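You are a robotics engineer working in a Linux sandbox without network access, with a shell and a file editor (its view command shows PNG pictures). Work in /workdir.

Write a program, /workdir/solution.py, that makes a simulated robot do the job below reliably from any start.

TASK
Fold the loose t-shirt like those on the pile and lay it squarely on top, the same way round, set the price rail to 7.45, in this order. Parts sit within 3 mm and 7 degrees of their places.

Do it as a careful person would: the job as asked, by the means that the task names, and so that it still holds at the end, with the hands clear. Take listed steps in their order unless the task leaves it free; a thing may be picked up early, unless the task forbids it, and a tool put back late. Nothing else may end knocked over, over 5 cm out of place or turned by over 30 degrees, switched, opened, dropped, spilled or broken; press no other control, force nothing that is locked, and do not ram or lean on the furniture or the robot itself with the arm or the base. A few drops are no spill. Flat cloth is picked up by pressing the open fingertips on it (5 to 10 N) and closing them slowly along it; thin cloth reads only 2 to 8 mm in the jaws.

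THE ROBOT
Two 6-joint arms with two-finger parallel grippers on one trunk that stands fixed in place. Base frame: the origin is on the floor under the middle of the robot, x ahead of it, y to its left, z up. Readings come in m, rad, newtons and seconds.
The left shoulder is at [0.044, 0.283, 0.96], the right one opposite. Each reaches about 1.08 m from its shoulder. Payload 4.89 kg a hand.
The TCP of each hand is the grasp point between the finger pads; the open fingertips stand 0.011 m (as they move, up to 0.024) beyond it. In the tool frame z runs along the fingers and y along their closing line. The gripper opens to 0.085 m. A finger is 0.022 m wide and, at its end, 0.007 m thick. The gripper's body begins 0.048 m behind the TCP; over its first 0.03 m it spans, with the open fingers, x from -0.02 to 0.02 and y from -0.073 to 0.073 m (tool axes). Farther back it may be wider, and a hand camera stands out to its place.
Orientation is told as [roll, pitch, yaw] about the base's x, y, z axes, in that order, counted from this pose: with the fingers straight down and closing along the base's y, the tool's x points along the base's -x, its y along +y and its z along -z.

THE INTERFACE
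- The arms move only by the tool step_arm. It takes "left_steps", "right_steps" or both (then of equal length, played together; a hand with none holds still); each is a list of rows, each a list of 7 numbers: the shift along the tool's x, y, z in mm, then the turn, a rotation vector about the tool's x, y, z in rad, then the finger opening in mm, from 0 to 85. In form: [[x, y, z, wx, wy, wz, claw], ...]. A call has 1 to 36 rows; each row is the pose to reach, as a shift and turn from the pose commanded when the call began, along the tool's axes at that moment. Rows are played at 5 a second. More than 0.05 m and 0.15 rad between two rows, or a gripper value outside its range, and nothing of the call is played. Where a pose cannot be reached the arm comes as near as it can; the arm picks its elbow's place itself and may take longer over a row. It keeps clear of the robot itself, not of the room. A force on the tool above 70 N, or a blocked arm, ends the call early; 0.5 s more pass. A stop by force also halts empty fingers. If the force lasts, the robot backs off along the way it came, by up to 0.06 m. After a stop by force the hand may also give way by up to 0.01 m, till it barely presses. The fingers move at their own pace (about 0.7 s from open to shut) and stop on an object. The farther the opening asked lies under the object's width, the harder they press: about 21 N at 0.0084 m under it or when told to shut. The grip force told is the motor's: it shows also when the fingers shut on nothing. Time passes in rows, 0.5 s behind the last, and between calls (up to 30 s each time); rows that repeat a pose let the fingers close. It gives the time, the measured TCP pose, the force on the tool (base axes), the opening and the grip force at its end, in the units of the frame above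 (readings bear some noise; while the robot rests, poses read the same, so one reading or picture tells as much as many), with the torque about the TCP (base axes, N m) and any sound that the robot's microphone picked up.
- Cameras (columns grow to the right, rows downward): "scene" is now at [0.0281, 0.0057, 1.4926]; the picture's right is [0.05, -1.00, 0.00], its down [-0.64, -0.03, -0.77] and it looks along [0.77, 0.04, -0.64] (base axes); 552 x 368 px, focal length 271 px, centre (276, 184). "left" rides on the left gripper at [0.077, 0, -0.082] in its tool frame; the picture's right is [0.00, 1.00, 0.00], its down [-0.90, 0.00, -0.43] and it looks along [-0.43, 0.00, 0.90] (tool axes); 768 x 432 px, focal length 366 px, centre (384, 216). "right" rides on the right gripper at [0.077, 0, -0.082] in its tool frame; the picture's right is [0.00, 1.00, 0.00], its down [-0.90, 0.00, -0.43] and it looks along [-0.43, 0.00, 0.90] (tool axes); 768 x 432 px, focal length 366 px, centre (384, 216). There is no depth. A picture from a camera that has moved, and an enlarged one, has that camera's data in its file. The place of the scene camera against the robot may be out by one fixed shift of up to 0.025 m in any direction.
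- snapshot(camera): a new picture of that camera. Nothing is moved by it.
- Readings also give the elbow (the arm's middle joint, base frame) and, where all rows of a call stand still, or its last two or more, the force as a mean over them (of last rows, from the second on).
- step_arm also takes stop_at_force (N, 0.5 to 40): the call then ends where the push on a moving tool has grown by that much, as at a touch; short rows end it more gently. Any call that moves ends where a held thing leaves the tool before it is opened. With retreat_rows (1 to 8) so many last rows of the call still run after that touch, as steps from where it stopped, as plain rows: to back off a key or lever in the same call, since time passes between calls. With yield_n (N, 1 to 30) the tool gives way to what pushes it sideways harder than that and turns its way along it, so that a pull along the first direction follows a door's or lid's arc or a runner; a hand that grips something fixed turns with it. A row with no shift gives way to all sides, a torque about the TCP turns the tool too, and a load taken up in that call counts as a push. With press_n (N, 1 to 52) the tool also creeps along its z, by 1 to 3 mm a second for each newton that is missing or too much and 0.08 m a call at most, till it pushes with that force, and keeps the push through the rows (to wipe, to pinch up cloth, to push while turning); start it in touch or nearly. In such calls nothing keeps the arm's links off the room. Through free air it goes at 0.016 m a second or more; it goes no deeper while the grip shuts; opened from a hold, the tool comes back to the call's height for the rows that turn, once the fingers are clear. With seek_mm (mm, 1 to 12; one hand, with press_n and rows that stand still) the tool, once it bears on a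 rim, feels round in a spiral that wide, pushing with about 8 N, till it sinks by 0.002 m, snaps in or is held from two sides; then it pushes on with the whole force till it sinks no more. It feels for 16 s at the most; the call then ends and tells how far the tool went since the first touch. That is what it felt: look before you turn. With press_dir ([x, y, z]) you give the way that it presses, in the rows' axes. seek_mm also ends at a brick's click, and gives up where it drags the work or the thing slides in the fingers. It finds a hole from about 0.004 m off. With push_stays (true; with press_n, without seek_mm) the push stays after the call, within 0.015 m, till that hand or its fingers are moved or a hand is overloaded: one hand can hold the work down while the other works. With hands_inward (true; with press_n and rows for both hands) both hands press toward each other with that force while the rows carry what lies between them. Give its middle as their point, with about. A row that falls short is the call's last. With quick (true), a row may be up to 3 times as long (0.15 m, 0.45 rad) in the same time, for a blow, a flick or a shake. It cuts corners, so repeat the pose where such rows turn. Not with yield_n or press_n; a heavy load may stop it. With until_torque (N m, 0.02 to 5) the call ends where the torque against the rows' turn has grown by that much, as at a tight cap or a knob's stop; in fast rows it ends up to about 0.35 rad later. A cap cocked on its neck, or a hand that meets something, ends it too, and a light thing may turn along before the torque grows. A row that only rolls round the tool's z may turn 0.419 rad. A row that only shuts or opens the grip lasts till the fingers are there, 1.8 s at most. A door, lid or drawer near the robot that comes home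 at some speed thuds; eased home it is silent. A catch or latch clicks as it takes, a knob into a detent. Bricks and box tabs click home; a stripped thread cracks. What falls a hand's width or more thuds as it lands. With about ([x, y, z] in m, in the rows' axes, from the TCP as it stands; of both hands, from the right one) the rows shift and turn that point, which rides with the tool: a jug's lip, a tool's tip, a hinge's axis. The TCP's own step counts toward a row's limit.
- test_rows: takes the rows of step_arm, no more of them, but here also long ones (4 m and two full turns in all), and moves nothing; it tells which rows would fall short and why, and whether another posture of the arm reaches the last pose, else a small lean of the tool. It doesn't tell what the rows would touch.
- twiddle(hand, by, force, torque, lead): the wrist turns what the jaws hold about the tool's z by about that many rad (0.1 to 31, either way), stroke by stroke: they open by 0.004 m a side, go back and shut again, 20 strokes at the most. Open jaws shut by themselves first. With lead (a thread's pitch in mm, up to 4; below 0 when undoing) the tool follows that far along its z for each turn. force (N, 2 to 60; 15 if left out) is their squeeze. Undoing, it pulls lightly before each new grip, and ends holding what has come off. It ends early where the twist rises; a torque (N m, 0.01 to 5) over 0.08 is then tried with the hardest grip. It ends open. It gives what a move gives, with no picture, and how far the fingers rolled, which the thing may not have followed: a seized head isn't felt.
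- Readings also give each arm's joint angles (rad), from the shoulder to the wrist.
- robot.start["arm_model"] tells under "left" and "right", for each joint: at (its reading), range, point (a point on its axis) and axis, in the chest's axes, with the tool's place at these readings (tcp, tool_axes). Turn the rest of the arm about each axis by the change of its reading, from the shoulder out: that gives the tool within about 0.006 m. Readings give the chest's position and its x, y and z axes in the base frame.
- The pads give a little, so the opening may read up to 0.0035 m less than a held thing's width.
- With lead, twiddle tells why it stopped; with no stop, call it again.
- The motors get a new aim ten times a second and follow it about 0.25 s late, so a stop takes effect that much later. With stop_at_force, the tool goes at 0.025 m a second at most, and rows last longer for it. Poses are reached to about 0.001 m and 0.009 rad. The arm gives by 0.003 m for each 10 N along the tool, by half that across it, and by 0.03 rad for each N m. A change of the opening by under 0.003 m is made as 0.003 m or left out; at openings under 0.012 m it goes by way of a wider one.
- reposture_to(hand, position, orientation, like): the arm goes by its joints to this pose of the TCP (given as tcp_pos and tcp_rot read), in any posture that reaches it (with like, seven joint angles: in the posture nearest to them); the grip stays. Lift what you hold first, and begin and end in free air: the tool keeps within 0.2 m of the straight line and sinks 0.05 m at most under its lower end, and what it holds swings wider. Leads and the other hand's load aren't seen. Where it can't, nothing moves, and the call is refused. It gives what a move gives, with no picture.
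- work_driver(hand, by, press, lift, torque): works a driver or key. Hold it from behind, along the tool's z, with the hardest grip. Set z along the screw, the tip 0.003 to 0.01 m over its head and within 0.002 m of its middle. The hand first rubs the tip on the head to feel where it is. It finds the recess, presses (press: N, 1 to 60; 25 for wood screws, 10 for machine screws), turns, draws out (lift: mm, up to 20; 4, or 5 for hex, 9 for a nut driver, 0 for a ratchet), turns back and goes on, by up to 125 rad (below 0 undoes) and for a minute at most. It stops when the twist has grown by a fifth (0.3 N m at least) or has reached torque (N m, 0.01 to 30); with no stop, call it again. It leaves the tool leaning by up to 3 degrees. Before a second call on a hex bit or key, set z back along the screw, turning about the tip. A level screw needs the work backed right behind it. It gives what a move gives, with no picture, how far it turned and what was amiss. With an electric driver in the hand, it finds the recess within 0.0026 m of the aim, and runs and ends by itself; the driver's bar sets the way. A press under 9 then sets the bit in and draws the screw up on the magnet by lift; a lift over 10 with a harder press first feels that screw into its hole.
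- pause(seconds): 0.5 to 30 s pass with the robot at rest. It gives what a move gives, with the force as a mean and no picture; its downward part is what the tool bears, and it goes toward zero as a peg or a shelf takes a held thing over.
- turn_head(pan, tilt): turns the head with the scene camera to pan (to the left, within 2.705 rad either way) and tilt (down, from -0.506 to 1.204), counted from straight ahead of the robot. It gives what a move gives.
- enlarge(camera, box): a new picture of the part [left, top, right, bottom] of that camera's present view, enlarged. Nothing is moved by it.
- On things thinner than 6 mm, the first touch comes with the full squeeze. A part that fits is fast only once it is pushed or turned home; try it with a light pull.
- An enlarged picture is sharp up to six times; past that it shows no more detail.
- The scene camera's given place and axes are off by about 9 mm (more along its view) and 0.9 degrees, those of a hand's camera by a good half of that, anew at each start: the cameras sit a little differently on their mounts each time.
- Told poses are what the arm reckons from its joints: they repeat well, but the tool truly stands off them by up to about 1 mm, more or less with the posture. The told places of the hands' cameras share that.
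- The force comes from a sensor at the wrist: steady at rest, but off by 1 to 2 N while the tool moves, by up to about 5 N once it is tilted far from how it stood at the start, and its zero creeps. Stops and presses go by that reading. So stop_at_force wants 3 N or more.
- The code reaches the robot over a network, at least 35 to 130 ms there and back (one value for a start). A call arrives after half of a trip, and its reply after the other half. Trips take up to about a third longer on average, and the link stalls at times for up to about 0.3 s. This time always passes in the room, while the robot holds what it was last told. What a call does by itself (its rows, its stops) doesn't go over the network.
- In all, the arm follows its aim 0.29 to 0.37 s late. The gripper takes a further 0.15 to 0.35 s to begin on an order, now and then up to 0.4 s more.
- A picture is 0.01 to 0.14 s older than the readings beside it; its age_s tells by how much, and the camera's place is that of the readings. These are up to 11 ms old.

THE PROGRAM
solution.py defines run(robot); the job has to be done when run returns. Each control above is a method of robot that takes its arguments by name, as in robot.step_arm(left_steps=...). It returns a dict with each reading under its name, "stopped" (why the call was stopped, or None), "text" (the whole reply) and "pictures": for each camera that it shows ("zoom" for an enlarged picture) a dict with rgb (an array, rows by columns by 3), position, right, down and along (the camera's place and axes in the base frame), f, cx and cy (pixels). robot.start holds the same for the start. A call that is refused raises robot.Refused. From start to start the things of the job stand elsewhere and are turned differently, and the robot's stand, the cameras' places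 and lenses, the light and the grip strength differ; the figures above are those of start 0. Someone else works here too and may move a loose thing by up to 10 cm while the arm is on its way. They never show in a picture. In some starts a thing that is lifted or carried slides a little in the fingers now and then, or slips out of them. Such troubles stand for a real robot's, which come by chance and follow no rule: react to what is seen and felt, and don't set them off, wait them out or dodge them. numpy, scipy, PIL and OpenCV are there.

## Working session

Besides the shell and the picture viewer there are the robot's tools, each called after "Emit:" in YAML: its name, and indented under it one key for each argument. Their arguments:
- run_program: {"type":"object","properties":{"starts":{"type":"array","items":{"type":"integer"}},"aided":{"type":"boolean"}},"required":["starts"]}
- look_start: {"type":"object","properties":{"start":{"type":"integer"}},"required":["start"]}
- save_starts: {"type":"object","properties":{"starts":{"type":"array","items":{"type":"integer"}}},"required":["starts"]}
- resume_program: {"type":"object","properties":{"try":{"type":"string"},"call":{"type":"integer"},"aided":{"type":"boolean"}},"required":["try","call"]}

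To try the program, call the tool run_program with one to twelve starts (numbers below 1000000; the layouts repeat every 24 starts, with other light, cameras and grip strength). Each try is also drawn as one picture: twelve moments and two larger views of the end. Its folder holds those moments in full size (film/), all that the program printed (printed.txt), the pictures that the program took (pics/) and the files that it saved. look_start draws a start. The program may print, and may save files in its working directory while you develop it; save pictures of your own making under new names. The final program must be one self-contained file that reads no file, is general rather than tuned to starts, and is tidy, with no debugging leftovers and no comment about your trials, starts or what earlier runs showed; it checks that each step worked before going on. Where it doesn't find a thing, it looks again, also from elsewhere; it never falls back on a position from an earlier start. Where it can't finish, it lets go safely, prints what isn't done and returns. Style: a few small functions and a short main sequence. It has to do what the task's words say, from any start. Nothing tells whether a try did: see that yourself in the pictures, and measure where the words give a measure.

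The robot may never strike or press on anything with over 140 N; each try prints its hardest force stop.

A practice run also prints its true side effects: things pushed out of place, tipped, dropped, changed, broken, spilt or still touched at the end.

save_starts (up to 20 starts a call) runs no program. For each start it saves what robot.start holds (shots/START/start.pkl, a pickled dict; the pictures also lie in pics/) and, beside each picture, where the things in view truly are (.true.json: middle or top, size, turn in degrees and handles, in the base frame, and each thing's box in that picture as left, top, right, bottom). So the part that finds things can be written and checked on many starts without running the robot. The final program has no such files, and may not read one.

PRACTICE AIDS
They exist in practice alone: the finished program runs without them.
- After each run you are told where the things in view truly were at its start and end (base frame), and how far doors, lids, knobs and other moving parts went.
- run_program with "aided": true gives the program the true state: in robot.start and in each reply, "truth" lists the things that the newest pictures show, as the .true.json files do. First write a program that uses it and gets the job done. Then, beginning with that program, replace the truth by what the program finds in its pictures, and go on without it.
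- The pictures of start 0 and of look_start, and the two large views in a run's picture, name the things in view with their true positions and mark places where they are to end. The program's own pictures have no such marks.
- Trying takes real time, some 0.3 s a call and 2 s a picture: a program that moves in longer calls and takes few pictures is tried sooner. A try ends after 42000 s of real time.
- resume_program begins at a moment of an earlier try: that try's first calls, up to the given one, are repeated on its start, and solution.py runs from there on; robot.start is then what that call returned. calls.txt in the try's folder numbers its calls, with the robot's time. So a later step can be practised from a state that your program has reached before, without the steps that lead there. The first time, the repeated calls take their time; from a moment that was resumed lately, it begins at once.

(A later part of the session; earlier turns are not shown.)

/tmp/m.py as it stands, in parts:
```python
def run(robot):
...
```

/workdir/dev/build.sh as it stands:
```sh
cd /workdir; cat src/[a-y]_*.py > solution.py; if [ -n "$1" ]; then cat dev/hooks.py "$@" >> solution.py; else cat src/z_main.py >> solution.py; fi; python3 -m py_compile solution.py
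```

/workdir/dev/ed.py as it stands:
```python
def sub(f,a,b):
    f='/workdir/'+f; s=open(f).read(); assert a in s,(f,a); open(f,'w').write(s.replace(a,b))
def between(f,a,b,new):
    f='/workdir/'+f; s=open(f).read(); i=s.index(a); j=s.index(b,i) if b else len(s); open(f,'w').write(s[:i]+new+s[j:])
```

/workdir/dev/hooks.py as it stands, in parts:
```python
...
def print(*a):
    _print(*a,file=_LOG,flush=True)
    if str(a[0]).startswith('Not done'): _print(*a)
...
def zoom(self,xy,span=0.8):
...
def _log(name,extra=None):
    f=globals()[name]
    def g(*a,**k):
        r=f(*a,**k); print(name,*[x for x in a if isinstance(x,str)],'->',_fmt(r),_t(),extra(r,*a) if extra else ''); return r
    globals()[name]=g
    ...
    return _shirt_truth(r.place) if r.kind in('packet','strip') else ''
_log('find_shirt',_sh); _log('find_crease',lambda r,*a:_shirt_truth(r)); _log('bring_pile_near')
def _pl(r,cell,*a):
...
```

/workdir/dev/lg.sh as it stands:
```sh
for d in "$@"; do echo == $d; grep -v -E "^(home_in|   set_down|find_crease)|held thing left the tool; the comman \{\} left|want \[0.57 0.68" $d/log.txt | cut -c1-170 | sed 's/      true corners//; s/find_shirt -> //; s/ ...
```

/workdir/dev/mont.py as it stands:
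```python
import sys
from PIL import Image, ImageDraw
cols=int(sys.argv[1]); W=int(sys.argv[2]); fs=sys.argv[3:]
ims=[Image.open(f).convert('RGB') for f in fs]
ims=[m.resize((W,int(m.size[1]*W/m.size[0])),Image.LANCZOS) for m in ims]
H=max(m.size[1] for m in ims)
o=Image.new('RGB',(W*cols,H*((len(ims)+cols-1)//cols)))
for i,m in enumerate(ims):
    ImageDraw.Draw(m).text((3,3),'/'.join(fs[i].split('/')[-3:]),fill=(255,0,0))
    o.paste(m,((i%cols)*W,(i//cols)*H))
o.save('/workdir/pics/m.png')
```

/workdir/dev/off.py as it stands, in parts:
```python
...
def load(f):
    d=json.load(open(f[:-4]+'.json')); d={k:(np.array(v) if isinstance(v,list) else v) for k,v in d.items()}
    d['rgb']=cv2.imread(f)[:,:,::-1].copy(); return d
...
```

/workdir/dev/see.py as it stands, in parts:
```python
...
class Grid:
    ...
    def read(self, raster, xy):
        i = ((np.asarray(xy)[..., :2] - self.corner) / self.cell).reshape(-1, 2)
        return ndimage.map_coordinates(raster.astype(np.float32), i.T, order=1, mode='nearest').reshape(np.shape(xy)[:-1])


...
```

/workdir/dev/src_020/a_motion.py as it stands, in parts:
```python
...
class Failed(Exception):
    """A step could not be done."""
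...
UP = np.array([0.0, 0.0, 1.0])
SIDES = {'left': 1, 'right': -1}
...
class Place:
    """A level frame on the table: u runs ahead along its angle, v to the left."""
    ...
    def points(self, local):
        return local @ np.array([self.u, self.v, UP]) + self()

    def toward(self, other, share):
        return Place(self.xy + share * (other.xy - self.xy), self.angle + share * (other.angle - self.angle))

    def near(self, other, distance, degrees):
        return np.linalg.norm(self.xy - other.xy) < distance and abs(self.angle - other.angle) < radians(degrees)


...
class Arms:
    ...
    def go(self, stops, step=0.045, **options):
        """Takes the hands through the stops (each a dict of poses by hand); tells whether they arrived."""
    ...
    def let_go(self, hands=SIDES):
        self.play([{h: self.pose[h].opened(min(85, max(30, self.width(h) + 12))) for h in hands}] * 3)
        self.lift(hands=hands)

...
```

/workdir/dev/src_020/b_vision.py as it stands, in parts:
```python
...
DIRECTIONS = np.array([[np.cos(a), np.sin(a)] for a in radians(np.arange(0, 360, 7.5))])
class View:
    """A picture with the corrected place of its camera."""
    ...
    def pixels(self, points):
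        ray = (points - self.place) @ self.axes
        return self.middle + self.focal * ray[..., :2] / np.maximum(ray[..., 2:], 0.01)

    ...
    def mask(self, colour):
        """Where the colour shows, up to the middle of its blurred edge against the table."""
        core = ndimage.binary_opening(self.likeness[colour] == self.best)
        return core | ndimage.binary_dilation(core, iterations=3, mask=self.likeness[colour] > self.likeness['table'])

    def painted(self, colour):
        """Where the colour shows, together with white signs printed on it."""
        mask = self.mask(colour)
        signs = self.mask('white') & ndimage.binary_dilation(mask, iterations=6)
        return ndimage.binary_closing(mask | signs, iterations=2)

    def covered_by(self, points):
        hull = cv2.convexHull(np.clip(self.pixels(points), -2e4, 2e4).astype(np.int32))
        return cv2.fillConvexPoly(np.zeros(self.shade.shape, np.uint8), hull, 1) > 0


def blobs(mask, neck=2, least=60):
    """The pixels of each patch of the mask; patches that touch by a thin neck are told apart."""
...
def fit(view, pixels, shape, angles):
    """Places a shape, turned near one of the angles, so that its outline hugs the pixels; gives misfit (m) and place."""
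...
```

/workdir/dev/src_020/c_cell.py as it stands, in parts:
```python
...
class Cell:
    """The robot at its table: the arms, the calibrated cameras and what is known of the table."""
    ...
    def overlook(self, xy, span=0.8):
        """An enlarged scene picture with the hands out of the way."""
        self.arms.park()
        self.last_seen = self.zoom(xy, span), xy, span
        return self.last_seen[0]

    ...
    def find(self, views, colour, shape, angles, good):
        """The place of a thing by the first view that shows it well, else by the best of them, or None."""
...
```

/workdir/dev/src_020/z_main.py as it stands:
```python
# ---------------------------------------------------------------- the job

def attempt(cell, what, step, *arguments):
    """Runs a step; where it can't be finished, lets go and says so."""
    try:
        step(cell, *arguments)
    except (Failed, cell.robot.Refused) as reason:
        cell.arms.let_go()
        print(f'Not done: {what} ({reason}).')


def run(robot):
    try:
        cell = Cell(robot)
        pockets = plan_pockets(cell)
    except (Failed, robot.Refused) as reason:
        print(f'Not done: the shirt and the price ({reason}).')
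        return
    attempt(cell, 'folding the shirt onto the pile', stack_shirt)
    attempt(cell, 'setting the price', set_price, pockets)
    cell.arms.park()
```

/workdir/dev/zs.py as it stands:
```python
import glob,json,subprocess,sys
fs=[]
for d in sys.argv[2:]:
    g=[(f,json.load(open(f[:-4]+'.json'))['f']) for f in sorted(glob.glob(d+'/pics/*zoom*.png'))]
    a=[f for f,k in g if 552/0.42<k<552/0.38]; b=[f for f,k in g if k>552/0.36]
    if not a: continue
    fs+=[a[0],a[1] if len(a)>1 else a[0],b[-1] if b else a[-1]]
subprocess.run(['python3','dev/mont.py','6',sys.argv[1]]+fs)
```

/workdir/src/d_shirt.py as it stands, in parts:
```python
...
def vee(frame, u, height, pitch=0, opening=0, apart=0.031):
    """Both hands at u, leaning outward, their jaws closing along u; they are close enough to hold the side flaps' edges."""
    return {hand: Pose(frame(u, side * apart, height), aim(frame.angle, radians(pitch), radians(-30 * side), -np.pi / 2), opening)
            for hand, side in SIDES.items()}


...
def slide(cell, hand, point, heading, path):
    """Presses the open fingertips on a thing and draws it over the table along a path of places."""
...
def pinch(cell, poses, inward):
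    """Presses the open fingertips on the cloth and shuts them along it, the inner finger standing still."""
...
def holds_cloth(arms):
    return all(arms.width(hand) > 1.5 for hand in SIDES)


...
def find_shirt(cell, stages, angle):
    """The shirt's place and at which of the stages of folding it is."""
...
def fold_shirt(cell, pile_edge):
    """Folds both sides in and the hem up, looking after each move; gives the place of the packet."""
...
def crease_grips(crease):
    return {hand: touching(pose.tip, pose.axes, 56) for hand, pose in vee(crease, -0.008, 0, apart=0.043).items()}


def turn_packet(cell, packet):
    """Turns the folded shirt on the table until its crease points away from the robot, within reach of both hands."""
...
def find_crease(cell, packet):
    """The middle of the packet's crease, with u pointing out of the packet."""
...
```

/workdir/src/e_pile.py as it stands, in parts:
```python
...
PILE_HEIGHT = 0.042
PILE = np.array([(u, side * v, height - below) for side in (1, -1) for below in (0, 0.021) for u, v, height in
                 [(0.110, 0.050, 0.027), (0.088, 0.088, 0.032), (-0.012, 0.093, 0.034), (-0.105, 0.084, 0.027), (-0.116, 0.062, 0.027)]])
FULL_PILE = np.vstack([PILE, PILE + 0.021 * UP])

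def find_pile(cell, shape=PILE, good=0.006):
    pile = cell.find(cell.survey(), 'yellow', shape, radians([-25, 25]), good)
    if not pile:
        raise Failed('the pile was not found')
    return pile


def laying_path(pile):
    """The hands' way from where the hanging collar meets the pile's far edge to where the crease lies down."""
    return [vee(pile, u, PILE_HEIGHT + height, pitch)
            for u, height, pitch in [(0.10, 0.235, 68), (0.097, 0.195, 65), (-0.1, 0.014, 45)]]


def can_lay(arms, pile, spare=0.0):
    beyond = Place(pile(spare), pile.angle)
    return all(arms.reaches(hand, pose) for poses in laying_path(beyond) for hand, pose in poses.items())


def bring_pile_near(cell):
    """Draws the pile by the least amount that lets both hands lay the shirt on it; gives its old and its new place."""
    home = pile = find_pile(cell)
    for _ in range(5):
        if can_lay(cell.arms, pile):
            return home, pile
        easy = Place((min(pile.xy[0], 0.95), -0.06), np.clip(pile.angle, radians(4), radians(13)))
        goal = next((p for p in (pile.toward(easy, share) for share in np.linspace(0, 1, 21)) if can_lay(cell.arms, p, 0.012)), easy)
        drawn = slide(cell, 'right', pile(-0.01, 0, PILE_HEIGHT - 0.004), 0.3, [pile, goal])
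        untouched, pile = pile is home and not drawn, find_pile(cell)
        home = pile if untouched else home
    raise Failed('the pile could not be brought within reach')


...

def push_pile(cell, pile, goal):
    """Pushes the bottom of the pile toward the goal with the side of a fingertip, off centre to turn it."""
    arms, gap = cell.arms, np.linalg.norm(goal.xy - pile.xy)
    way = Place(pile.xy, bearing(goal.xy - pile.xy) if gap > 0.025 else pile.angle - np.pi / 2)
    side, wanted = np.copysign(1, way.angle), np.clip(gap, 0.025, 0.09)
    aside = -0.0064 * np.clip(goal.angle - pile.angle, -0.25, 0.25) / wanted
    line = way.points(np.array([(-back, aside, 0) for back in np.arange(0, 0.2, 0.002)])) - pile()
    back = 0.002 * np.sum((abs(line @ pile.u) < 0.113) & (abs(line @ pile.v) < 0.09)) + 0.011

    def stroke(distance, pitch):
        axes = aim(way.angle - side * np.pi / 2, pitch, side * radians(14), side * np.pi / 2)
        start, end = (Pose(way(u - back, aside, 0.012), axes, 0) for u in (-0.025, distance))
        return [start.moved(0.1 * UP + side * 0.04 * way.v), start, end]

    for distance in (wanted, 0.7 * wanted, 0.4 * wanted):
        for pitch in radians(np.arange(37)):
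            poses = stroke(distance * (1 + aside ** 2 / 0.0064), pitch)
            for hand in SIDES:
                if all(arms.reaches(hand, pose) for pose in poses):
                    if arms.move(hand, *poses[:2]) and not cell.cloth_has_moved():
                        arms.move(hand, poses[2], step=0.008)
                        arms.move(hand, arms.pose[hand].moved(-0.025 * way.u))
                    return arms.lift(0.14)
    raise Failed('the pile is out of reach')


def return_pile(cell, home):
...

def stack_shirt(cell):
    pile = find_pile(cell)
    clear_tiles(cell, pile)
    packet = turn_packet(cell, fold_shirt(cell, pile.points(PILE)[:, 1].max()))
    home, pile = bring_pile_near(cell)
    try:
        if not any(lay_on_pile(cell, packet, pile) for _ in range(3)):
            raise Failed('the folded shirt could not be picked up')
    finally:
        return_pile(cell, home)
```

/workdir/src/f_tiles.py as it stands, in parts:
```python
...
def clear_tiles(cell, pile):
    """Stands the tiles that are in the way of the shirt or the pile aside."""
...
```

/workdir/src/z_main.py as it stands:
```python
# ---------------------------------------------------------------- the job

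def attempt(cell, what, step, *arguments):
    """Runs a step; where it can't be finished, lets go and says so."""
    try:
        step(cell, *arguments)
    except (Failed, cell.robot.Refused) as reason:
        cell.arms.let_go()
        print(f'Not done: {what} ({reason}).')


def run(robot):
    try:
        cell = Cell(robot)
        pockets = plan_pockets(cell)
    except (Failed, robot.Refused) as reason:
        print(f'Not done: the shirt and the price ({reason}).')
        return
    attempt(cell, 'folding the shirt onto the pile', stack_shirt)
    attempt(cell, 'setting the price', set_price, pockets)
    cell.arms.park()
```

```bash
cd /workdir && bash dev/lg.sh runs/025* runs/026*; python3 dev/zs.py 330 runs/025* runs/026*
```

```text
== runs/025_start10
strip 4.9mm (0.728 0.128 19.7) t=358 
 [[-4 -85] [429 -62] [414 86] [-8 82]] own [[-5 -19] [-4 15] [337 -55] [311 54]] neck [417 -6] top 0.024
strip 3.1mm (0.603 0.128 0.3) t=374 
 [[18 -90] [437 -82] [431 81] [22 78]] own [[17 -23] [25 13] [359 -63] [329 45]] neck [438 -11] top 0.023
True t=384 5.5 6.0 apart 0.0310
packet 7.8mm (0.827 0.119 -3.3) t=400 
 [[108 -62] [95 85] [-122 85] [-119 -91]] own [[77 -23] [70 18] [16 -57] [-9 54]] neck [96 -7] top 0.040
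packet 9.1mm (0.795 0.136 172.7) t=417 
 [[-90 93] [-111 -78] [118 -75] [123 69]] own [[92 -32] [91 7] [29 -60] [18 52]] neck [113 -22] top 0.035
packet 9.7mm (0.768 0.151 160.9) t=431 
 [[-110 89] [-118 -85] [110 -65] [104 80]] own [[81 -23] [77 17] [21 -55] [2 55]] neck [102 -11] top 0.033
find_pile -> (0.954 -0.142 22.3) t=431 
find_pile -> (0.951 -0.088 17.1) t=444 
bring_pile_near -> (0.954 -0.142 22.3) (0.951 -0.088 17.1) t=444 
 [[-7 -89] [-11 85] [-237 49] [-221 -96]] own [[-205 9] [-199 -31] [-148 45] [-121 -64]] neck [-225 -5] top 0.033
True t=453 7.6 6.4 apart 0.0315
find_pile -> (0.955 -0.090 15.4) t=477 
 [[-107 -84] [110 -90] [102 90] [-108 74]] own [[72 62] [61 -19] [44 49] [38 -50]] neck [113 1] z 0.043 top 0.076
end t=477 own [[77 56 50] [64 -24 51] [48 44 58] [40 -54 70]] neck [116 -6 43] top 0.076
== runs/026_start1
strip 6.8mm (0.677 0.131 15.0) t=264 
 [[1 -88] [394 -94] [406 89] [-13 77]] own [[-4 -18] [0 12] [344 -25] [322 28]] neck [407 -7] top 0.031
strip 6.5mm (0.571 0.146 3.1) t=277 
 [[8 -85] [398 -99] [416 88] [4 79]] own [[4 -17] [9 14] [353 -25] [332 27]] neck [416 -11] top 0.030
True t=287 4.9 4.1 apart 0.0310
packet 6.1mm (0.772 0.162 2.8) t=303 
 [[-117 -93] [79 -91] [77 94] [-117 92]] own [[88 -25] [83 8] [22 -27] [-2 28]] neck [83 -4] top 0.042
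packet 8.8mm (0.758 0.185 164.7) t=321 
 [[-79 97] [-94 -83] [108 -88] [111 92]] own [[115 -25] [109 9] [51 -26] [29 30]] neck [111 -5] top 0.040
find_pile -> (0.958 -0.080 0.3) t=321 
find_pile -> (0.953 -0.065 3.2) t=334 
bring_pile_near -> (0.958 -0.080 0.3) (0.953 -0.065 3.2) t=334 
 [[-12 -97] [-12 84] [-214 73] [-202 -106]] own [[-215 10] [-208 -23] [-152 16] [-126 -38]] neck [-210 -9] top 0.040
True t=344 6.7 5.9 apart 0.0326
find_pile -> (0.957 -0.068 1.4) t=370 
 [[-100 -93] [99 -94] [87 94] [-113 77]] own [[79 57] [67 -19] [48 16] [26 -32]] neck [97 5] z 0.043 top 0.076
end t=370 own [[84 51 49] [70 -24 47] [52 11 59] [29 -36 68]] neck [101 -2 43] top 0.076
```

View /workdir/pics/m.png

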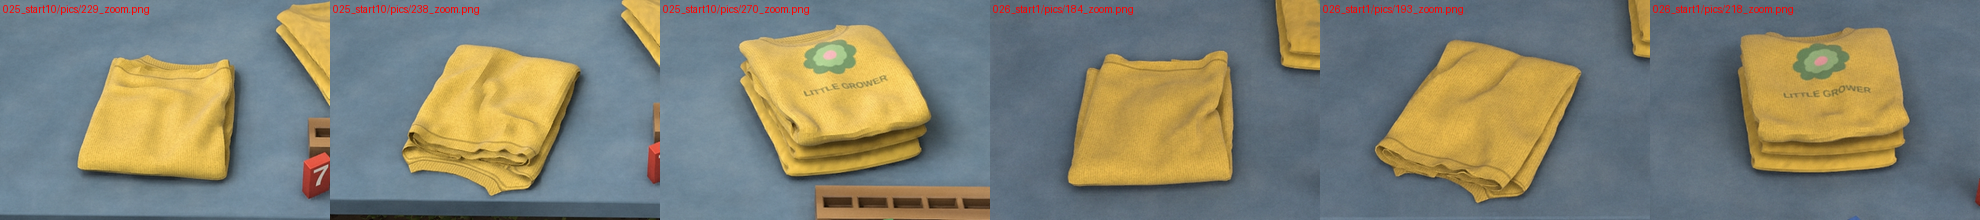

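```bash
cd /workdir && cat > dev/t16.py <<'E'
import sys,glob,json,pickle
from PIL import Image
exec(''.join(open(f).read() for f in sorted(glob.glob('src/[a-y]_*.py'))))
def pic(f):
    j=json.load(open(f[:-4]+'.json')); p={k:np.array(v) if isinstance(v,list) else v for k,v in j.items()}; p['rgb']=np.array(Image.open(f).convert('RGB')); return p
def cellof(d):
    c=Cell.__new__(Cell); c.errors=pickle.load(open(d+'/errors.pkl','rb')); c.near_edge,c.right_edge,_,_=pickle.load(open(d+'/cell.pkl','rb'))
    c.top=np.array([[x,y,0] for x in (c.near_edge,1.25) for y in (c.right_edge,0.8)]); return c
if __name__=='__main__':
  for d,src in [('020_start0',0),('020_start10',0),('020_start17',0),('020_start7',0),('020_start18',0),('022_start7','020_start7'),('023_start1',0),('023_start7',0),('023_start10',0),('023_start18',0),('023_start2',0),('023_start3',0),('024_start3','023_start3'),('025_start10','023_start10'),('026_start1','023_start1')]:
    c=cellof('runs/'+(src or d))
    g=[f for f in sorted(glob.glob(f'runs/{d}/pics/*zoom*.png')) if json.load(open(f[:-4]+'.json'))['f']>552/0.36]
    v=View(pic(g[-1]),'scene',c.errors['scene']); out=d
    for lift in (0.021,0.03):
        S=np.vstack([PILE,PILE+lift*UP])
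        px=blobs(v.painted('yellow'),5)[0]; m,P=fit(v,px,S,radians([-25,25]))
        gap=((px@DIRECTIONS.T).max(0)-(v.pixels(P.points(S))@DIRECTIONS.T).max(0))*np.linalg.norm(P()-v.place)/v.focal
        out+='  | %.1f max %.1f min %.1f (%.3f %.3f %.0f)'%(1000*m,1000*gap.max(),1000*gap.min(),*P.xy,np.degrees(P.angle))
    print(out)
  class A(Arms):
    def __init__(s): s.table=0.74
  for a in (-10,0,5,10,20,30):
    print(a,[max([x for x in np.arange(0.8,1.05,0.005) if can_lay(A(),Place((x,y),radians(a)))],default=0).round(3) for y in (0,-0.03,-0.06,-0.09,-0.12,-0.15,-0.2)])
E
python3 dev/t16.py | sed 's/np.float64//g'
```

```text
020_start0  | 5.2 max 18.4 min -4.0 (0.944 -0.200 20)  | 3.4 max 13.8 min -9.6 (0.942 -0.199 19)
020_start10  | 4.8 max 21.9 min -1.7 (0.956 -0.125 19)  | 3.2 max 15.1 min -8.2 (0.954 -0.126 20)
020_start17  | 8.0 max 23.3 min -2.1 (1.028 -0.235 6)  | 5.5 max 17.5 min -2.1 (1.027 -0.235 5)
020_start7  | 5.2 max 21.0 min 0.6 (0.925 -0.099 -8)  | 3.5 max 16.4 min -6.5 (0.924 -0.095 -5)
020_start18  | 15.1 max 41.9 min -6.6 (0.918 -0.269 12)  | 12.7 max 39.4 min -7.9 (0.917 -0.268 10)
022_start7  | 5.3 max 24.0 min -1.9 (0.924 -0.098 -8)  | 4.5 max 23.1 min -8.5 (0.923 -0.099 -8)
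023_start1  | 8.3 max 30.0 min -0.6 (0.962 -0.079 2)  | 6.1 max 26.0 min -4.0 (0.961 -0.079 1)
023_start7  | 4.4 max 13.6 min -1.9 (0.924 -0.095 -5)  | 3.3 max 14.6 min -8.6 (0.923 -0.098 -7)
023_start10  | 5.9 max 21.4 min -3.1 (0.951 -0.137 23)  | 4.3 max 16.9 min -9.1 (0.947 -0.137 21)
023_start18  | 4.7 max 23.7 min -1.4 (0.951 -0.275 -27)  | 3.2 max 13.7 min -6.9 (0.949 -0.270 -24)
023_start2  | 3.1 max 10.5 min -2.1 (1.006 -0.222 -0)  | 1.9 max 6.4 min -6.1 (1.002 -0.223 -1)
023_start3  | 8.9 max 46.7 min -6.3 (0.971 -0.115 -17)  | 9.0 max 40.8 min -11.0 (0.966 -0.111 -18)
024_start3  | 1.9 max 7.7 min -6.2 (0.960 -0.073 -3)  | 1.9 max 7.4 min -11.0 (0.956 -0.072 -3)
025_start10  | 2.3 max 9.2 min -4.5 (0.953 -0.087 17)  | 2.0 max 4.7 min -10.3 (0.950 -0.086 17)
026_start1  | 2.3 max 10.6 min -2.6 (0.956 -0.067 1)  | 2.3 max 9.5 min -8.0 (0.952 -0.067 1)
-10 [(0.95), (0.94), (0.93), (0.915), (0.905), (0.89), (0.86)]
0 [(0.975), (0.96), (0.95), (0.935), (0.92), (0.905), (0.875)]
5 [(0.965), (0.97), (0.96), (0.945), (0.93), (0.915), (0.885)]
10 [(0.95), (0.96), (0.965), (0.95), (0.935), (0.92), (0.89)]
20 [(0.93), (0.935), (0.945), (0.95), (0.945), (0.925), (0.89)]
30 [(0.905), (0.915), (0.92), (0.93), (0.935), (0.925), (0.89)]
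```

```bash
cd /workdir && python3 - <<'E'
import sys; sys.path.insert(0,'dev')
from ed import *
f='src/e_pile.py'
sub(f,'PILE + 0.021 * UP','PILE + 0.03 * UP')
between(f,'def bring_pile_near','def push_pile','''def draw_pile(cell, pile):
    """Draws the pile by the least amount that lets both hands lay the shirt on it; tells whether it was touched."""
    easy = Place((min(pile.xy[0], 0.945), -0.05), np.clip(pile.angle, radians(4), radians(13)))
    places = (pile.toward(easy, share) for share in np.linspace(0, 1, 21))
    goal = next((place for place in places if can_lay(cell.arms, place, 0.012)), easy)
    return slide(cell, 'right', pile(-0.01, 0, PILE_HEIGHT - 0.004), 0.3, [pile, goal])


def lay_on_pile(cell, packet, pile):
    """Lifts the packet by its crease and lays it face up on the pile, or back if that has moved; tells which."""
    arms, crease = cell.arms, find_crease(cell, packet)
    lifting = [vee(crease, *stop) for stop in [(-0.03, 0.02, 0), (-0.10, 0.17, 10), (-0.14, 0.29, 30)]]
    far, *down = laying_path(pile)
    if pinch(cell, crease_grips(crease), dict.fromkeys(SIDES, -crease.u)):
        arms.go(lifting + [far] * 4, step=0.02)
        seen = cell.find([cell.zoom(pile.xy, 0.6)], 'yellow', PILE, [pile.angle], 0.002) or pile
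        if holds_cloth(arms) and seen.near(pile, 0.015, 8):
            arms.go(down + down[-1:], step=0.012)
            arms.go([vee(pile, u, PILE_HEIGHT + height, 45, 30)
                     for u, height in [(-0.1, 0.014), (-0.107, 0.018), (-0.16, 0.04)]], step=0.012)
            arms.lift(0.16)
            return True
        arms.go(lifting[::-1], step=0.02)
    arms.let_go()
    return False


''')
between(f,'def stack_shirt',None,'''def sticks_out(cell):
    """How far cloth shows beyond the outline of a neat pile of three."""
    pile = find_pile(cell, FULL_PILE, 0.012)
    view = cell.overlook(pile.xy, 0.4)
    seen, neat = np.argwhere(view.mask('yellow') & view.covered_by(pile.points(1.5 * FULL_PILE))), pile.points(FULL_PILE)
    stack = blobs(view.painted('yellow'), 5)[0]
    gap = (stack @ DIRECTIONS.T).max(0) - (view.pixels(pile.points(FULL_PILE)) @ DIRECTIONS.T).max(0)
    return gap.max() * np.linalg.norm(pile() - view.place) / view.focal


def stack_shirt(cell):
    pile = find_pile(cell)
    clear_tiles(cell, pile)
    packet, home = fold_shirt(cell, pile.points(PILE)[:, 1].max()), None
    try:
        for _ in range(7):
            packet, pile = turn_packet(cell, packet), find_pile(cell)
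            if not can_lay(cell.arms, pile):
                home = (home or pile) if draw_pile(cell, pile) else home
            elif lay_on_pile(cell, packet, pile):
                break
            packet = find_shirt(cell, ['packet'], packet.angle).place
        else:
            raise Failed('the folded shirt could not be laid on the pile')
    finally:
        if home:
            return_pile(cell, home)
    if sticks_out(cell) > 0.018:
        raise Failed('the shirt does not lie squarely on the pile')


''')
sub(f,"    seen, neat = np.argwhere(view.mask('yellow') & view.covered_by(pile.points(1.5 * FULL_PILE))), pile.points(FULL_PILE)\n","")
sub('dev/hooks.py',"; _log('bring_pile_near')","; _log('draw_pile'); _log('lay_on_pile'); _log('sticks_out')")
E
bash dev/build.sh src/z_main.py
```

```text
(no output)
```

Emit:
run_program:
  starts: [1004,1005,1006,1007,1013,1014]

```text
start 1004: the program ran to its end; ended at 571 s after 310 calls; force stops 0; side effects: none; picture: runs/027_start1004/film.png
truly, at the start (base frame, m): yellow t-shirt middle [0.871, 0.23, 0.742], its own corners (two of the hem, then the upper outer ends) [[0.637, 0.067, 0.742], [0.643, 0.4, 0.742], [0.99, 0.48, 0.743], [0.982, -0.024, 0.743]], the middle of its top edge [1.074, 0.226, 0.742], 100% lying open; price rail middle [0.652, -0.187, 0.753], turned -92.0 degrees; green pound tile middle [0.654, -0.446, 0.766], turned -9.0 degrees; red seven tile middle [0.654, -0.01, 0.766], turned 15.0 degrees; black point tile middle [0.747, -0.292, 0.766], turned -110.0 degrees; blue four tile middle [0.752, -0.365, 0.766], turned 170.0 degrees; purple five tile middle [0.678, -0.057, 0.766], turned -18.0 degrees
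truly, at the end (base frame, m): yellow t-shirt middle [0.933, -0.258, 0.795], its own corners (two of the hem, then the upper outer ends) [[1.025, -0.209, 0.783], [1.017, -0.31, 0.791], [0.985, -0.244, 0.79], [0.956, -0.3, 0.797]], the middle of its top edge [1.04, -0.296, 0.783], 29% lying open; price rail middle [0.651, -0.184, 0.753], turned -93.0 degrees; green pound tile middle [0.655, -0.108, 0.779], turned 87.0 degrees; red seven tile middle [0.653, -0.147, 0.779], turned 87.0 degrees; black point tile middle [0.651, -0.185, 0.779], turned -93.0 degrees; blue four tile middle [0.649, -0.222, 0.779], turned -93.0 degrees; purple five tile middle [0.648, -0.26, 0.779], turned 87.0 degrees; blue seed tube middle [0.736, -0.85, 0.769], turned -90.0 degrees; soil tamper middle [0.803, -0.85, 0.775], turned -90.0 degrees

start 1005: the program ran to its end; ended at 530 s after 280 calls; force stops 0; side effects: none; picture: runs/027_start1005/film.png
truly, at the start (base frame, m): yellow t-shirt middle [0.885, 0.318, 0.742], its own corners (two of the hem, then the upper outer ends) [[0.654, 0.151, 0.742], [0.654, 0.484, 0.742], [0.999, 0.57, 0.743], [1.0, 0.065, 0.743]], the middle of its top edge [1.088, 0.318, 0.742], 100% lying open; price rail middle [0.717, -0.239, 0.753], turned -90.0 degrees; green pound tile middle [0.628, -0.001, 0.766], turned -1.0 degrees; red seven tile middle [0.633, -0.224, 0.766], turned 69.0 degrees; black point tile middle [0.751, -0.397, 0.766], turned 72.0 degrees; blue four tile middle [0.66, -0.057, 0.766], turned -143.0 degrees; purple five tile middle [0.745, -0.008, 0.766], turned 143.0 degrees
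truly, at the end (base frame, m): yellow t-shirt middle [0.889, -0.14, 0.797], its own corners (two of the hem, then the upper outer ends) [[0.969, -0.094, 0.787], [0.963, -0.169, 0.785], [0.945, -0.13, 0.791], [0.925, -0.171, 0.808]], the middle of its top edge [1.004, -0.142, 0.783], 28% lying open; price rail middle [0.715, -0.236, 0.753], turned -90.0 degrees; green pound tile middle [0.715, -0.16, 0.779], turned 89.0 degrees; red seven tile middle [0.715, -0.198, 0.779], turned 90.0 degrees; black point tile middle [0.715, -0.236, 0.779], turned 90.0 degrees; blue four tile middle [0.715, -0.274, 0.779], turned -90.0 degrees; purple five tile middle [0.715, -0.312, 0.779], turned -90.0 degrees; blue seed tube middle [0.736, -0.8, 0.769], turned -90.0 degrees; soil tamper middle [0.803, -0.8, 0.775], turned -90.0 degrees; dust blower middle [0.736, -0.866, 0.782], turned -90.0 degrees; purple seed tube middle [0.669, -0.932, 0.769], turned -90.0 degrees; yellow seed tube middle [0.803, -0.866, 0.769], turned -90.0 degrees

start 1006: the program ran to its end; ended at 677 s after 356 calls; force stops 0; side effects: price five on the floor; picture: runs/027_start1006/film.png
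truly, at the start (base frame, m): yellow t-shirt middle [0.899, 0.238, 0.742], its own corners (two of the hem, then the upper outer ends) [[0.682, 0.053, 0.742], [0.655, 0.385, 0.742], [0.993, 0.499, 0.743], [1.034, -0.004, 0.743]], the middle of its top edge [1.101, 0.255, 0.742], 100% lying open; price rail middle [0.695, -0.262, 0.753], turned -83.0 degrees; green pound tile middle [0.626, -0.395, 0.766], turned 63.0 degrees; red seven tile middle [0.62, -0.195, 0.766], turned 99.0 degrees; black point tile middle [0.687, -0.409, 0.766], turned 15.0 degrees; blue four tile middle [0.683, -0.039, 0.766], turned -115.0 degrees; purple five tile middle [0.742, -0.04, 0.766], turned -127.0 degrees
truly, at the end (base frame, m): yellow t-shirt middle [0.89, -0.334, 0.795], its own corners (two of the hem, then the upper outer ends) [[0.98, -0.285, 0.787], [0.973, -0.356, 0.789], [0.944, -0.312, 0.787], [0.936, -0.369, 0.802]], the middle of its top edge [1.005, -0.337, 0.783], 28% lying open; price rail middle [0.695, -0.259, 0.753], turned -82.0 degrees; green pound tile middle [0.685, -0.183, 0.779], turned 97.0 degrees; red seven tile middle [0.69, -0.221, 0.779], turned 98.0 degrees; black point tile middle [0.696, -0.259, 0.779], turned 98.0 degrees; blue four tile middle [0.7, -0.296, 0.779], turned 98.0 degrees; purple five tile middle [1.054, -0.745, 0.007], turned -157.0 degrees; blue seed tube middle [0.736, -0.85, 0.769], turned -90.0 degrees; soil tamper middle [0.803, -0.85, 0.775], turned -90.0 degrees
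Not done: setting the price (these tiles are not in their pockets: 5).

start 1007: the program ran to its end; ended at 439 s after 236 calls; force stops 0; side effects: none; picture: runs/027_start1007/film.png
truly, at the start (base frame, m): yellow t-shirt middle [0.867, 0.262, 0.742], its own corners (two of the hem, then the upper outer ends) [[0.657, 0.069, 0.742], [0.617, 0.399, 0.742], [0.951, 0.526, 0.743], [1.011, 0.025, 0.743]], the middle of its top edge [1.068, 0.286, 0.742], 100% lying open; price rail middle [0.717, -0.274, 0.753], turned -87.0 degrees; green pound tile middle [0.692, -0.133, 0.766], turned 173.0 degrees; red seven tile middle [0.634, -0.241, 0.766], turned 55.0 degrees; black point tile middle [0.733, -0.415, 0.766], turned -149.0 degrees; blue four tile middle [0.772, -0.265, 0.766], turned 85.0 degrees; purple five tile middle [0.645, -0.388, 0.766], turned -98.0 degrees
truly, at the end (base frame, m): yellow t-shirt middle [0.992, -0.149, 0.797], its own corners (two of the hem, then the upper outer ends) [[1.054, -0.103, 0.798], [1.082, -0.182, 0.788], [1.033, -0.126, 0.798], [1.037, -0.174, 0.807]], the middle of its top edge [1.102, -0.125, 0.783], 29% lying open; price rail middle [0.716, -0.271, 0.753], turned -87.0 degrees; green pound tile middle [0.712, -0.195, 0.779], turned -87.0 degrees; red seven tile middle [0.714, -0.234, 0.779], turned 93.0 degrees; black point tile middle [0.716, -0.272, 0.779], turned -87.0 degrees; blue four tile middle [0.718, -0.309, 0.779], turned 93.0 degrees; purple five tile middle [0.719, -0.347, 0.779], turned -87.0 degrees; blue seed tube middle [0.736, -0.85, 0.769], turned -90.0 degrees; soil tamper middle [0.803, -0.85, 0.775], turned -90.0 degrees

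start 1013: the program ran to its end; ended at 528 s after 265 calls; force stops 0; side effects: none; picture: runs/027_start1013/film.png
truly, at the start (base frame, m): yellow t-shirt middle [0.894, 0.246, 0.742], its own corners (two of the hem, then the upper outer ends) [[0.656, 0.091, 0.742], [0.672, 0.424, 0.742], [1.02, 0.487, 0.743], [0.998, -0.01, 0.743]], the middle of its top edge [1.097, 0.238, 0.742], 100% lying open; price rail middle [0.722, -0.24, 0.753], turned -89.0 degrees; green pound tile middle [0.655, -0.205, 0.766], turned 78.0 degrees; red seven tile middle [0.765, -0.02, 0.766], turned 93.0 degrees; black point tile middle [0.754, -0.419, 0.766], turned -49.0 degrees; blue four tile middle [0.757, -0.069, 0.766], turned -74.0 degrees; purple five tile middle [0.693, -0.374, 0.766], turned 58.0 degrees; folded yellow t-shirt middle [0.948, -0.249, 0.771], turned -83.0 degrees
truly, at the end (base frame, m): yellow t-shirt middle [0.941, -0.263, 0.798], its own corners (two of the hem, then the upper outer ends) [[0.993, -0.198, 0.793], [1.024, -0.271, 0.786], [0.972, -0.232, 0.801], [0.988, -0.282, 0.803]], the middle of its top edge [1.052, -0.264, 0.783], 27% lying open; price rail middle [0.722, -0.24, 0.753], turned -89.0 degrees; green pound tile middle [0.72, -0.164, 0.779], turned 91.0 degrees; red seven tile middle [0.721, -0.202, 0.779], turned 91.0 degrees; black point tile middle [0.722, -0.241, 0.779], turned 92.0 degrees; blue four tile middle [0.723, -0.278, 0.779], turned -88.0 degrees; purple five tile middle [0.724, -0.317, 0.779], turned 92.0 degrees; blue seed tube middle [0.736, -0.85, 0.769], turned -90.0 degrees; soil tamper middle [0.803, -0.85, 0.775], turned -90.0 degrees

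start 1014: the program ran to its end; ended at 571 s after 305 calls; force stops 0; side effects: none; picture: runs/027_start1014/film.png
truly, at the start (base frame, m): yellow t-shirt middle [0.875, 0.258, 0.742], its own corners (two of the hem, then the upper outer ends) [[0.638, 0.099, 0.742], [0.649, 0.431, 0.742], [0.998, 0.506, 0.743], [0.982, 0.002, 0.743]], the middle of its top edge [1.078, 0.251, 0.742], 100% lying open; price rail middle [0.72, -0.26, 0.753], turned -90.0 degrees; green pound tile middle [0.798, -0.356, 0.766], turned 6.0 degrees; red seven tile middle [0.659, -0.167, 0.766], turned -165.0 degrees; black point tile middle [0.837, -0.005, 0.766], turned 168.0 degrees; blue four tile middle [0.633, -0.011, 0.766], turned -42.0 degrees; purple five tile middle [0.77, -0.104, 0.766], turned -11.0 degrees
truly, at the end (base frame, m): yellow t-shirt middle [0.957, -0.3, 0.796], its own corners (two of the hem, then the upper outer ends) [[1.058, -0.212, 0.795], [1.054, -0.317, 0.796], [0.983, -0.394, 0.766], [0.987, -0.347, 0.8]], the middle of its top edge [1.07, -0.299, 0.788], 27% lying open; price rail middle [0.718, -0.256, 0.753], turned -90.0 degrees; green pound tile middle [0.718, -0.18, 0.779], turned 90.0 degrees; red seven tile middle [0.719, -0.218, 0.779], turned -90.0 degrees; black point tile middle [0.718, -0.256, 0.779], turned -90.0 degrees; blue four tile middle [0.718, -0.294, 0.779], turned 90.0 degrees; purple five tile middle [0.718, -0.332, 0.779], turned 90.0 degrees; blue seed tube middle [0.736, -0.85, 0.769], turned -90.0 degrees; soil tamper middle [0.803, -0.85, 0.775], turned -90.0 degrees
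```

```bash
cd /workdir && for s in 1004 1005 1006 1007 1013 1014; do echo == $s; grep -v -E "^(home_in.*-> up|   set_down|find_crease|holds_cloth -> True|seat_tile -> True|lay_on|draw_pile -> True|unseated -> \[\])|held thing left the tool; the comman \{\} left|want \[0.57 0.68|seek_mm" runs/027_start$s/log.txt | cut -c1-150 | sed 's/find_shirt -> //; s/find_pile -> /P/; s/ t=[0-9]* *$//' | tr '\n' ';'; echo; done; python3 - <<'E'
import glob,json,subprocess,sys
open('dev/zs.py','w').write('''import glob,json,subprocess,sys
fs=[]
for d in sys.argv[2:]:
    g=[(f,json.load(open(f[:-4]+'.json'))['f']) for f in sorted(glob.glob(d+'/pics/*zoom*.png'))]
    a=[f for f,k in g if 552/0.42<k<552/0.38]; b=[f for f,k in g if k>552/0.36]
    if not a: continue
    fs+=[a[0],a[1] if len(a)>1 else a[0],b[-1] if b else a[-1]]
subprocess.run(['python3','dev/mont.py','6',sys.argv[1]]+fs)
''')
E
python3 dev/zs.py 330 runs/027_*
```

```text
== 1004
P(0.960 -0.251 -34.6);open 0.6mm (0.641 0.234 -1.0);half 2.4mm (0.642 0.226 0.2);half 2.8mm (0.666 0.101 13.3);strip 4.5mm (0.666 0.094 13.9);strip 3.8mm (0.569 0.148 1.8);packet 6.6mm (0.786 0.158 2.3);packet 7.6mm (0.756 0.183 165.4);P(0.960 -0.251 -34.6);packet 7.6mm (0.756 0.183 165.3);P(0.949 -0.058 3.0);P(0.950 -0.063 -0.5);P(0.933 -0.160 -14.1);P(0.943 -0.261 -23.2);P(0.942 -0.259 -22.3);sticks_out -> 0.00832748283282522;home_in purple -> FLAT 2.0mm (0.715 -0.197 24.6);toward_top purple -> (0.715 -0.197 204.6);home_in purple -> FLAT 1.0mm (0.669 0.001 120.0);toward_top purple -> (0.669 0.001 300.0);
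== 1005
P(0.896 -0.156 -5.9);open 0.9mm (0.654 0.315 0.1);open 1.6mm (0.648 0.252 6.3);half 4.4mm (0.648 0.247 7.8);half 3.6mm (0.680 0.134 19.6);strip 4.2mm (0.679 0.134 18.7);strip 3.5mm (0.571 0.159 1.9);packet 6.2mm (0.792 0.167 -1.0);packet 8.6mm (0.750 0.186 164.9);P(0.896 -0.156 -6.1);packet 8.7mm (0.750 0.185 165.1);P(0.897 -0.140 -4.3);P(0.898 -0.140 -4.1);P(0.898 -0.140 -4.0);sticks_out -> 0.009319590924012675;
== 1006
P(0.897 -0.323 -4.6);  NOT ARRIVED t=87 stopped in row 6 (right hand): the held thing left the tool; the comma {} right want [ 0.67  -0.096  0.049] got [ 0.679 -0.059  0.1;  NOT ARRIVED t=122 stopped in row 13 (right hand): the held thing left the tool; the comm {} right want [ 0.69  -0.482  0.049] got [ 0.699 -0.409  0.;open 0.7mm (0.671 0.219 4.9);half 3.8mm (0.673 0.216 5.2);half 3.2mm (0.673 0.120 14.1);strip 3.5mm (0.674 0.119 14.9);strip 2.7mm (0.567 0.146 2.5);packet 6.1mm (0.769 0.167 0.7);packet 8.2mm (0.762 0.189 163.3);P(0.897 -0.323 -4.6);packet 8.2mm (0.762 0.189 163.3);P(0.897 -0.152 0.8);P(0.892 -0.156 -2.0);P(0.892 -0.253 -1.8);P(0.898 -0.327 0.7);P(0.898 -0.327 0.6);sticks_out -> 0.010170477502950711;home_in blue -> EDGE 0.6mm (0.656 -0.085 63.3);toward_top blue -> (0.656 -0.085 243.3);Not done: setting the price (these tiles are not in their pockets: 5).;
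== 1007
P(1.000 -0.168 -4.2);open 0.7mm (0.639 0.232 7.1);half 4.0mm (0.641 0.228 7.7);half 4.1mm (0.676 0.131 17.3);strip 4.0mm (0.669 0.134 16.6);strip 4.0mm (0.573 0.156 1.8);packet 5.4mm (0.770 0.166 1.0);packet 8.3mm (0.753 0.186 165.1);P(1.000 -0.168 -4.3);packet 8.2mm (0.753 0.186 165.1);P(0.951 -0.060 3.1);P(0.946 -0.065 1.2);P(0.995 -0.149 5.0);P(0.995 -0.149 5.1);sticks_out -> 0.014218811880803374;
== 1013
P(0.946 -0.246 5.2);open 1.3mm (0.663 0.257 -2.7);open 2.9mm (0.644 0.223 -1.2);half 7.6mm (0.644 0.219 -0.7);half 6.8mm (0.663 0.097 11.6);strip 7.1mm (0.660 0.095 11.2);strip 4.1mm (0.570 0.147 2.8);packet 7.6mm (0.775 0.160 2.0);packet 9.1mm (0.760 0.183 166.7);P(0.946 -0.246 5.3);packet 9.2mm (0.760 0.183 166.7);P(0.947 -0.075 4.5);P(0.942 -0.077 2.5);P(0.946 -0.171 3.4);P(0.943 -0.251 7.5);P(0.943 -0.251 7.4);sticks_out -> 0.012312840924997275;
== 1014
P(0.967 -0.288 -0.5);open 0.7mm (0.645 0.265 -1.6);open 1.2mm (0.638 0.227 2.0);half 4.1mm (0.641 0.227 2.3);half 4.1mm (0.668 0.113 13.5);strip 6.8mm (0.667 0.112 15.0);strip 6.1mm (0.572 0.147 2.1);packet 8.0mm (0.780 0.161 1.3);packet 11.0mm (0.756 0.183 169.7);P(0.967 -0.288 -0.5);packet 11.1mm (0.755 0.183 169.7);P(0.950 -0.069 2.7);P(0.951 -0.070 5.4);P(0.949 -0.159 -0.4);P(0.960 -0.251 1.1);P(0.966 -0.290 0.4);P(0.966 -0.291 0.6);sticks_out -> 0.009903451994365396;
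```

View /workdir/pics/m.png

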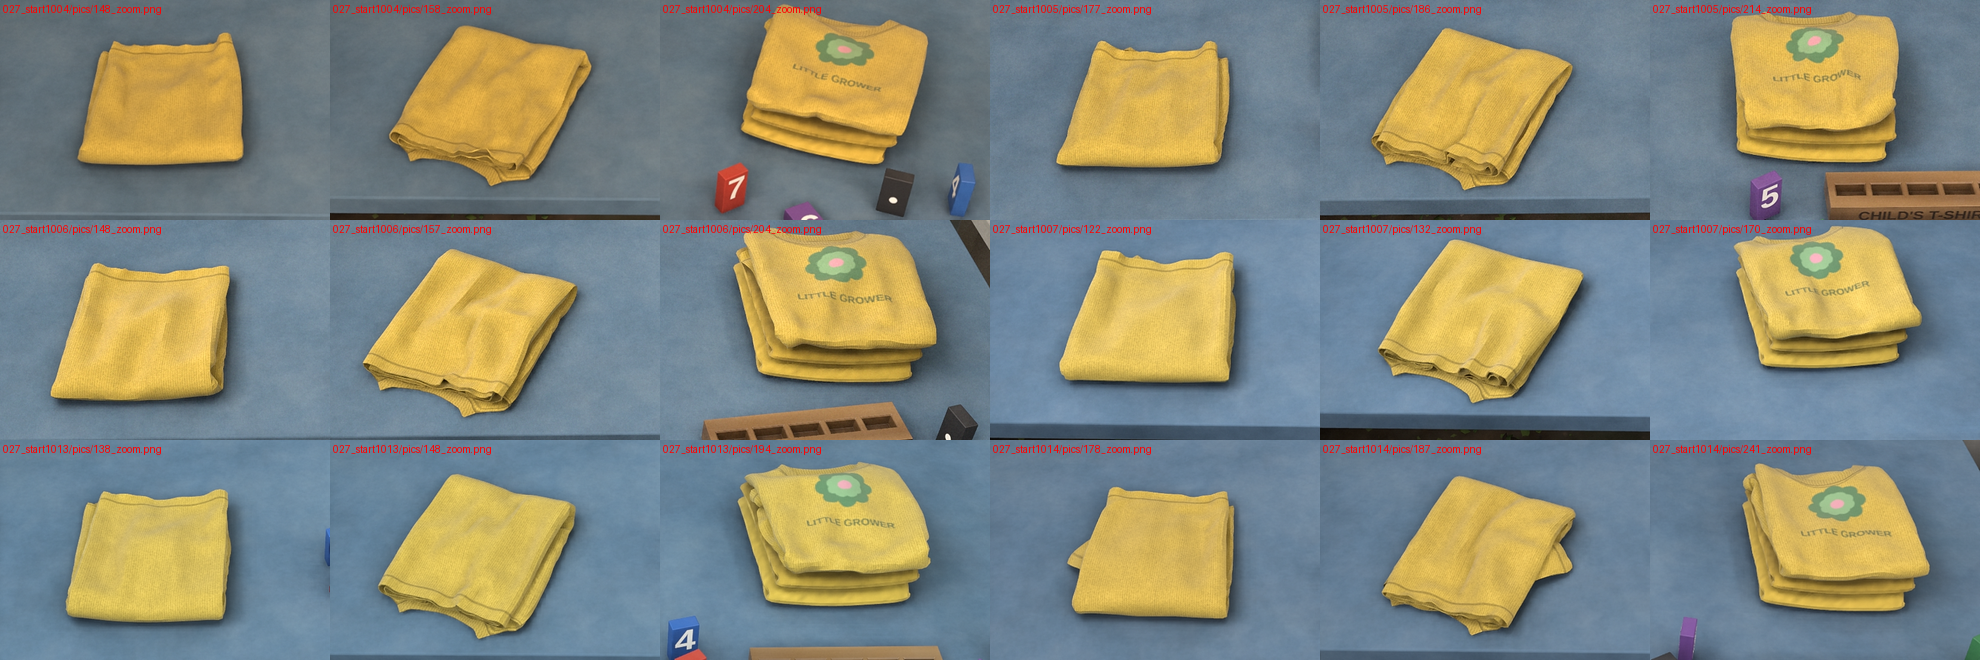

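```bash
cd /workdir && cat > dev/at.py <<'E'
# at.py rundir t0 t1 [cam]: picture files taken between two robot times
import sys,glob,re
d=sys.argv[1]; t0,t1=map(float,sys.argv[2:4]); cam=sys.argv[4] if len(sys.argv)>4 else ''
calls=[l.split() for l in open(d+'/calls.txt') if re.match(r'\s*\d+ ',l)]
T=[float(c[1]) for c in calls if c[3] in('snapshot','enlarge')]
F=sorted(glob.glob(d+'/pics/*.png'),key=lambda f:int(f.split('/')[-1].split('_')[0]))
F=[f for f in F if not f.split('/')[-1].startswith('000_')][-len(T):]
print(*[f for f,t in zip(F,T) if t0<=t<=t1 and cam in f])
E
head -12 runs/027_start1006/log.txt | cut -c1-220; grep -n "strip\|half" runs/027_start1014/log.txt; grep -B3 -A12 "home_in purple" runs/027_start1004/log.txt | head -30 | cut -c1-160; python3 dev/at.py runs/027_start1006 85 150
```

```text
find_pile -> (0.897 -0.323 -4.6) t=37 
home_in blue -> up 1.7mm (0.684 -0.039 64.5) t=78 
  NOT ARRIVED t=87 stopped in row 6 (right hand): the held thing left the tool; the comma {} right want [ 0.67  -0.096  0.049] got [ 0.679 -0.059  0.11 ]
   set_down right [ 0.67  -0.096  0.033] short by 0.0771 [-0.3, 0.0, 0.2] w 6.5 (right hand): the held thing left the tool;
home_in purple -> up 0.5mm (0.743 -0.040 53.0) t=112 
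  NOT ARRIVED t=122 stopped in row 13 (right hand): the held thing left the tool; the comm {} right want [ 0.69  -0.482  0.049] got [ 0.699 -0.409  0.11 ]
   set_down right [ 0.69  -0.482  0.033] short by 0.0772 [0.3, 0.1, 0.3] w 6.7  (right hand): the held thing left the tool
find_shirt -> open 0.7mm (0.671 0.219 4.9) t=146 
holds_cloth -> True t=155 2.7 2.7 apart 0.1665
find_shirt -> half 3.8mm (0.673 0.216 5.2) t=167 
  NOT ARRIVED t=177 stopped in row 3 (left hand): the held thing left the tool; the comman {} left want [0.843 0.102 0.12 ] got [0.842 0.101 0.106]
find_shirt -> half 3.2mm (0.673 0.120 14.1) t=182 
11:find_shirt -> half 4.1mm (0.641 0.227 2.3) t=216 
13:find_shirt -> half 4.1mm (0.668 0.113 13.5) t=232 
15:find_shirt -> strip 6.8mm (0.667 0.112 15.0) t=254 
17:find_shirt -> strip 6.1mm (0.572 0.147 2.1) t=268 
find_pile -> (0.960 -0.251 -34.6) t=36 
home_in red -> up 1.9mm (0.654 -0.010 13.4) t=77 
   set_down right [ 0.752 -0.116  0.033] short by 0.0006 [0.3, 0.3, 1.5] w 15.2 (right hand): the force on the tool changed
home_in purple -> up 0.8mm (0.678 -0.056 -17.1) t=113 
   set_down right [ 0.752 -0.182  0.033] short by 0.0255 [0.2, 0.7, 4.2] w 5.9 (right hand): the force on the tool changed
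find_shirt -> open 0.6mm (0.641 0.234 -1.0) t=142 
holds_cloth -> True t=150 3.3 2.3 apart 0.1658
  NOT ARRIVED t=163  {} left want [0.57 0.68 0.26] got [0.571 0.682 0.258] right want [ 0.57 -0.58  0.26] got [ 0.571 -0.58   0.245]
find_shirt -> half 2.4mm (0.642 0.226 0.2) t=163 
  NOT ARRIVED t=173 stopped in row 3 (left hand): the held thing left the tool; the comman {} left want [0.834 0.08  0.12 ] got [0.834 0.08  0.105]
find_shirt -> half 2.8mm (0.666 0.101 13.3) t=178 
holds_cloth -> True t=187 3.6 2.6 apart 0.1589
find_shirt -> strip 4.5mm (0.666 0.094 13.9) t=198 
  NOT ARRIVED t=208 stopped in row 3 (left hand): the held thing left the tool; the comman {} left want [0.774 0.158 0.12 ] got [0.773 0.159 0.095]
find_shirt -> strip 3.8mm (0.569 0.148 1.8) t=212 
holds_cloth -> True t=221 5.3 4.0 apart 0.0310
--
   set_down right [ 0.65  -0.222  0.046] short by 0.0113 [0.7, -0.1, 0.7] w 14.9 (right hand): the force on the tool changed
  NOT ARRIVED t=456 stopped in row 5 (right hand): it sank and bears again, or is held fro {'press_n': 5, 'seek_mm': 4} right want [ 0.65  -0.222  0.057] got [ 
seat_tile -> True t=456 foot 0.0130 w 14.9
home_in purple -> FLAT 2.0mm (0.715 -0.197 24.6) t=470 
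toward_top purple -> (0.715 -0.197 204.6) t=473 
   set_down right [0.668 0.    0.003] short by 0.0029 [0.8, 0.6, 0.6] w 30.0 (right hand): the force on the tool changed
home_in purple -> FLAT 1.0mm (0.669 0.001 120.0) t=508 
toward_top purple -> (0.669 0.001 300.0) t=512 
   set_down right [0.688 0.108 0.025] short by -0.0015 [0.3, 0.5, 1.9] w 30.0 (right hand): the force on the tool changed
home_in purple -> up 1.0mm (0.687 0.109 90.5) t=549 
   set_down right [ 0.647 -0.26   0.046] short by 0.0047 [0.4, 0.6, 0.8] w 14.9  (right hand): the force on the tool change
seat_tile -> True t=566 foot 0.0177 w 14.9
unseated -> [] t=571 
runs/027_start1006/pics/061_zoom.png runs/027_start1006/pics/063_right.png runs/027_start1006/pics/066_zoom.png runs/027_start1006/pics/068_right.png runs/027_start1006/pics/071_zoom.png runs/027_start1006/pics/073_right.png runs/027_start1006/pics/083_zoom.png runs/027_start1006/pics/086_right.png runs/027_start1006/pics/088_right.png runs/027_start1006/pics/091_right.png runs/027_start1006/pics/093_right.png runs/027_start1006/pics/095_zoom.png
```

```bash
cd /workdir && P=runs/027_start1006/pics; python3 dev/mont.py 4 480 $P/066_zoom.png $P/071_zoom.png $P/083_zoom.png $P/091_right.png $(python3 dev/at.py runs/027_start1014 215 269 zoom)
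```

```text
(no output)
```

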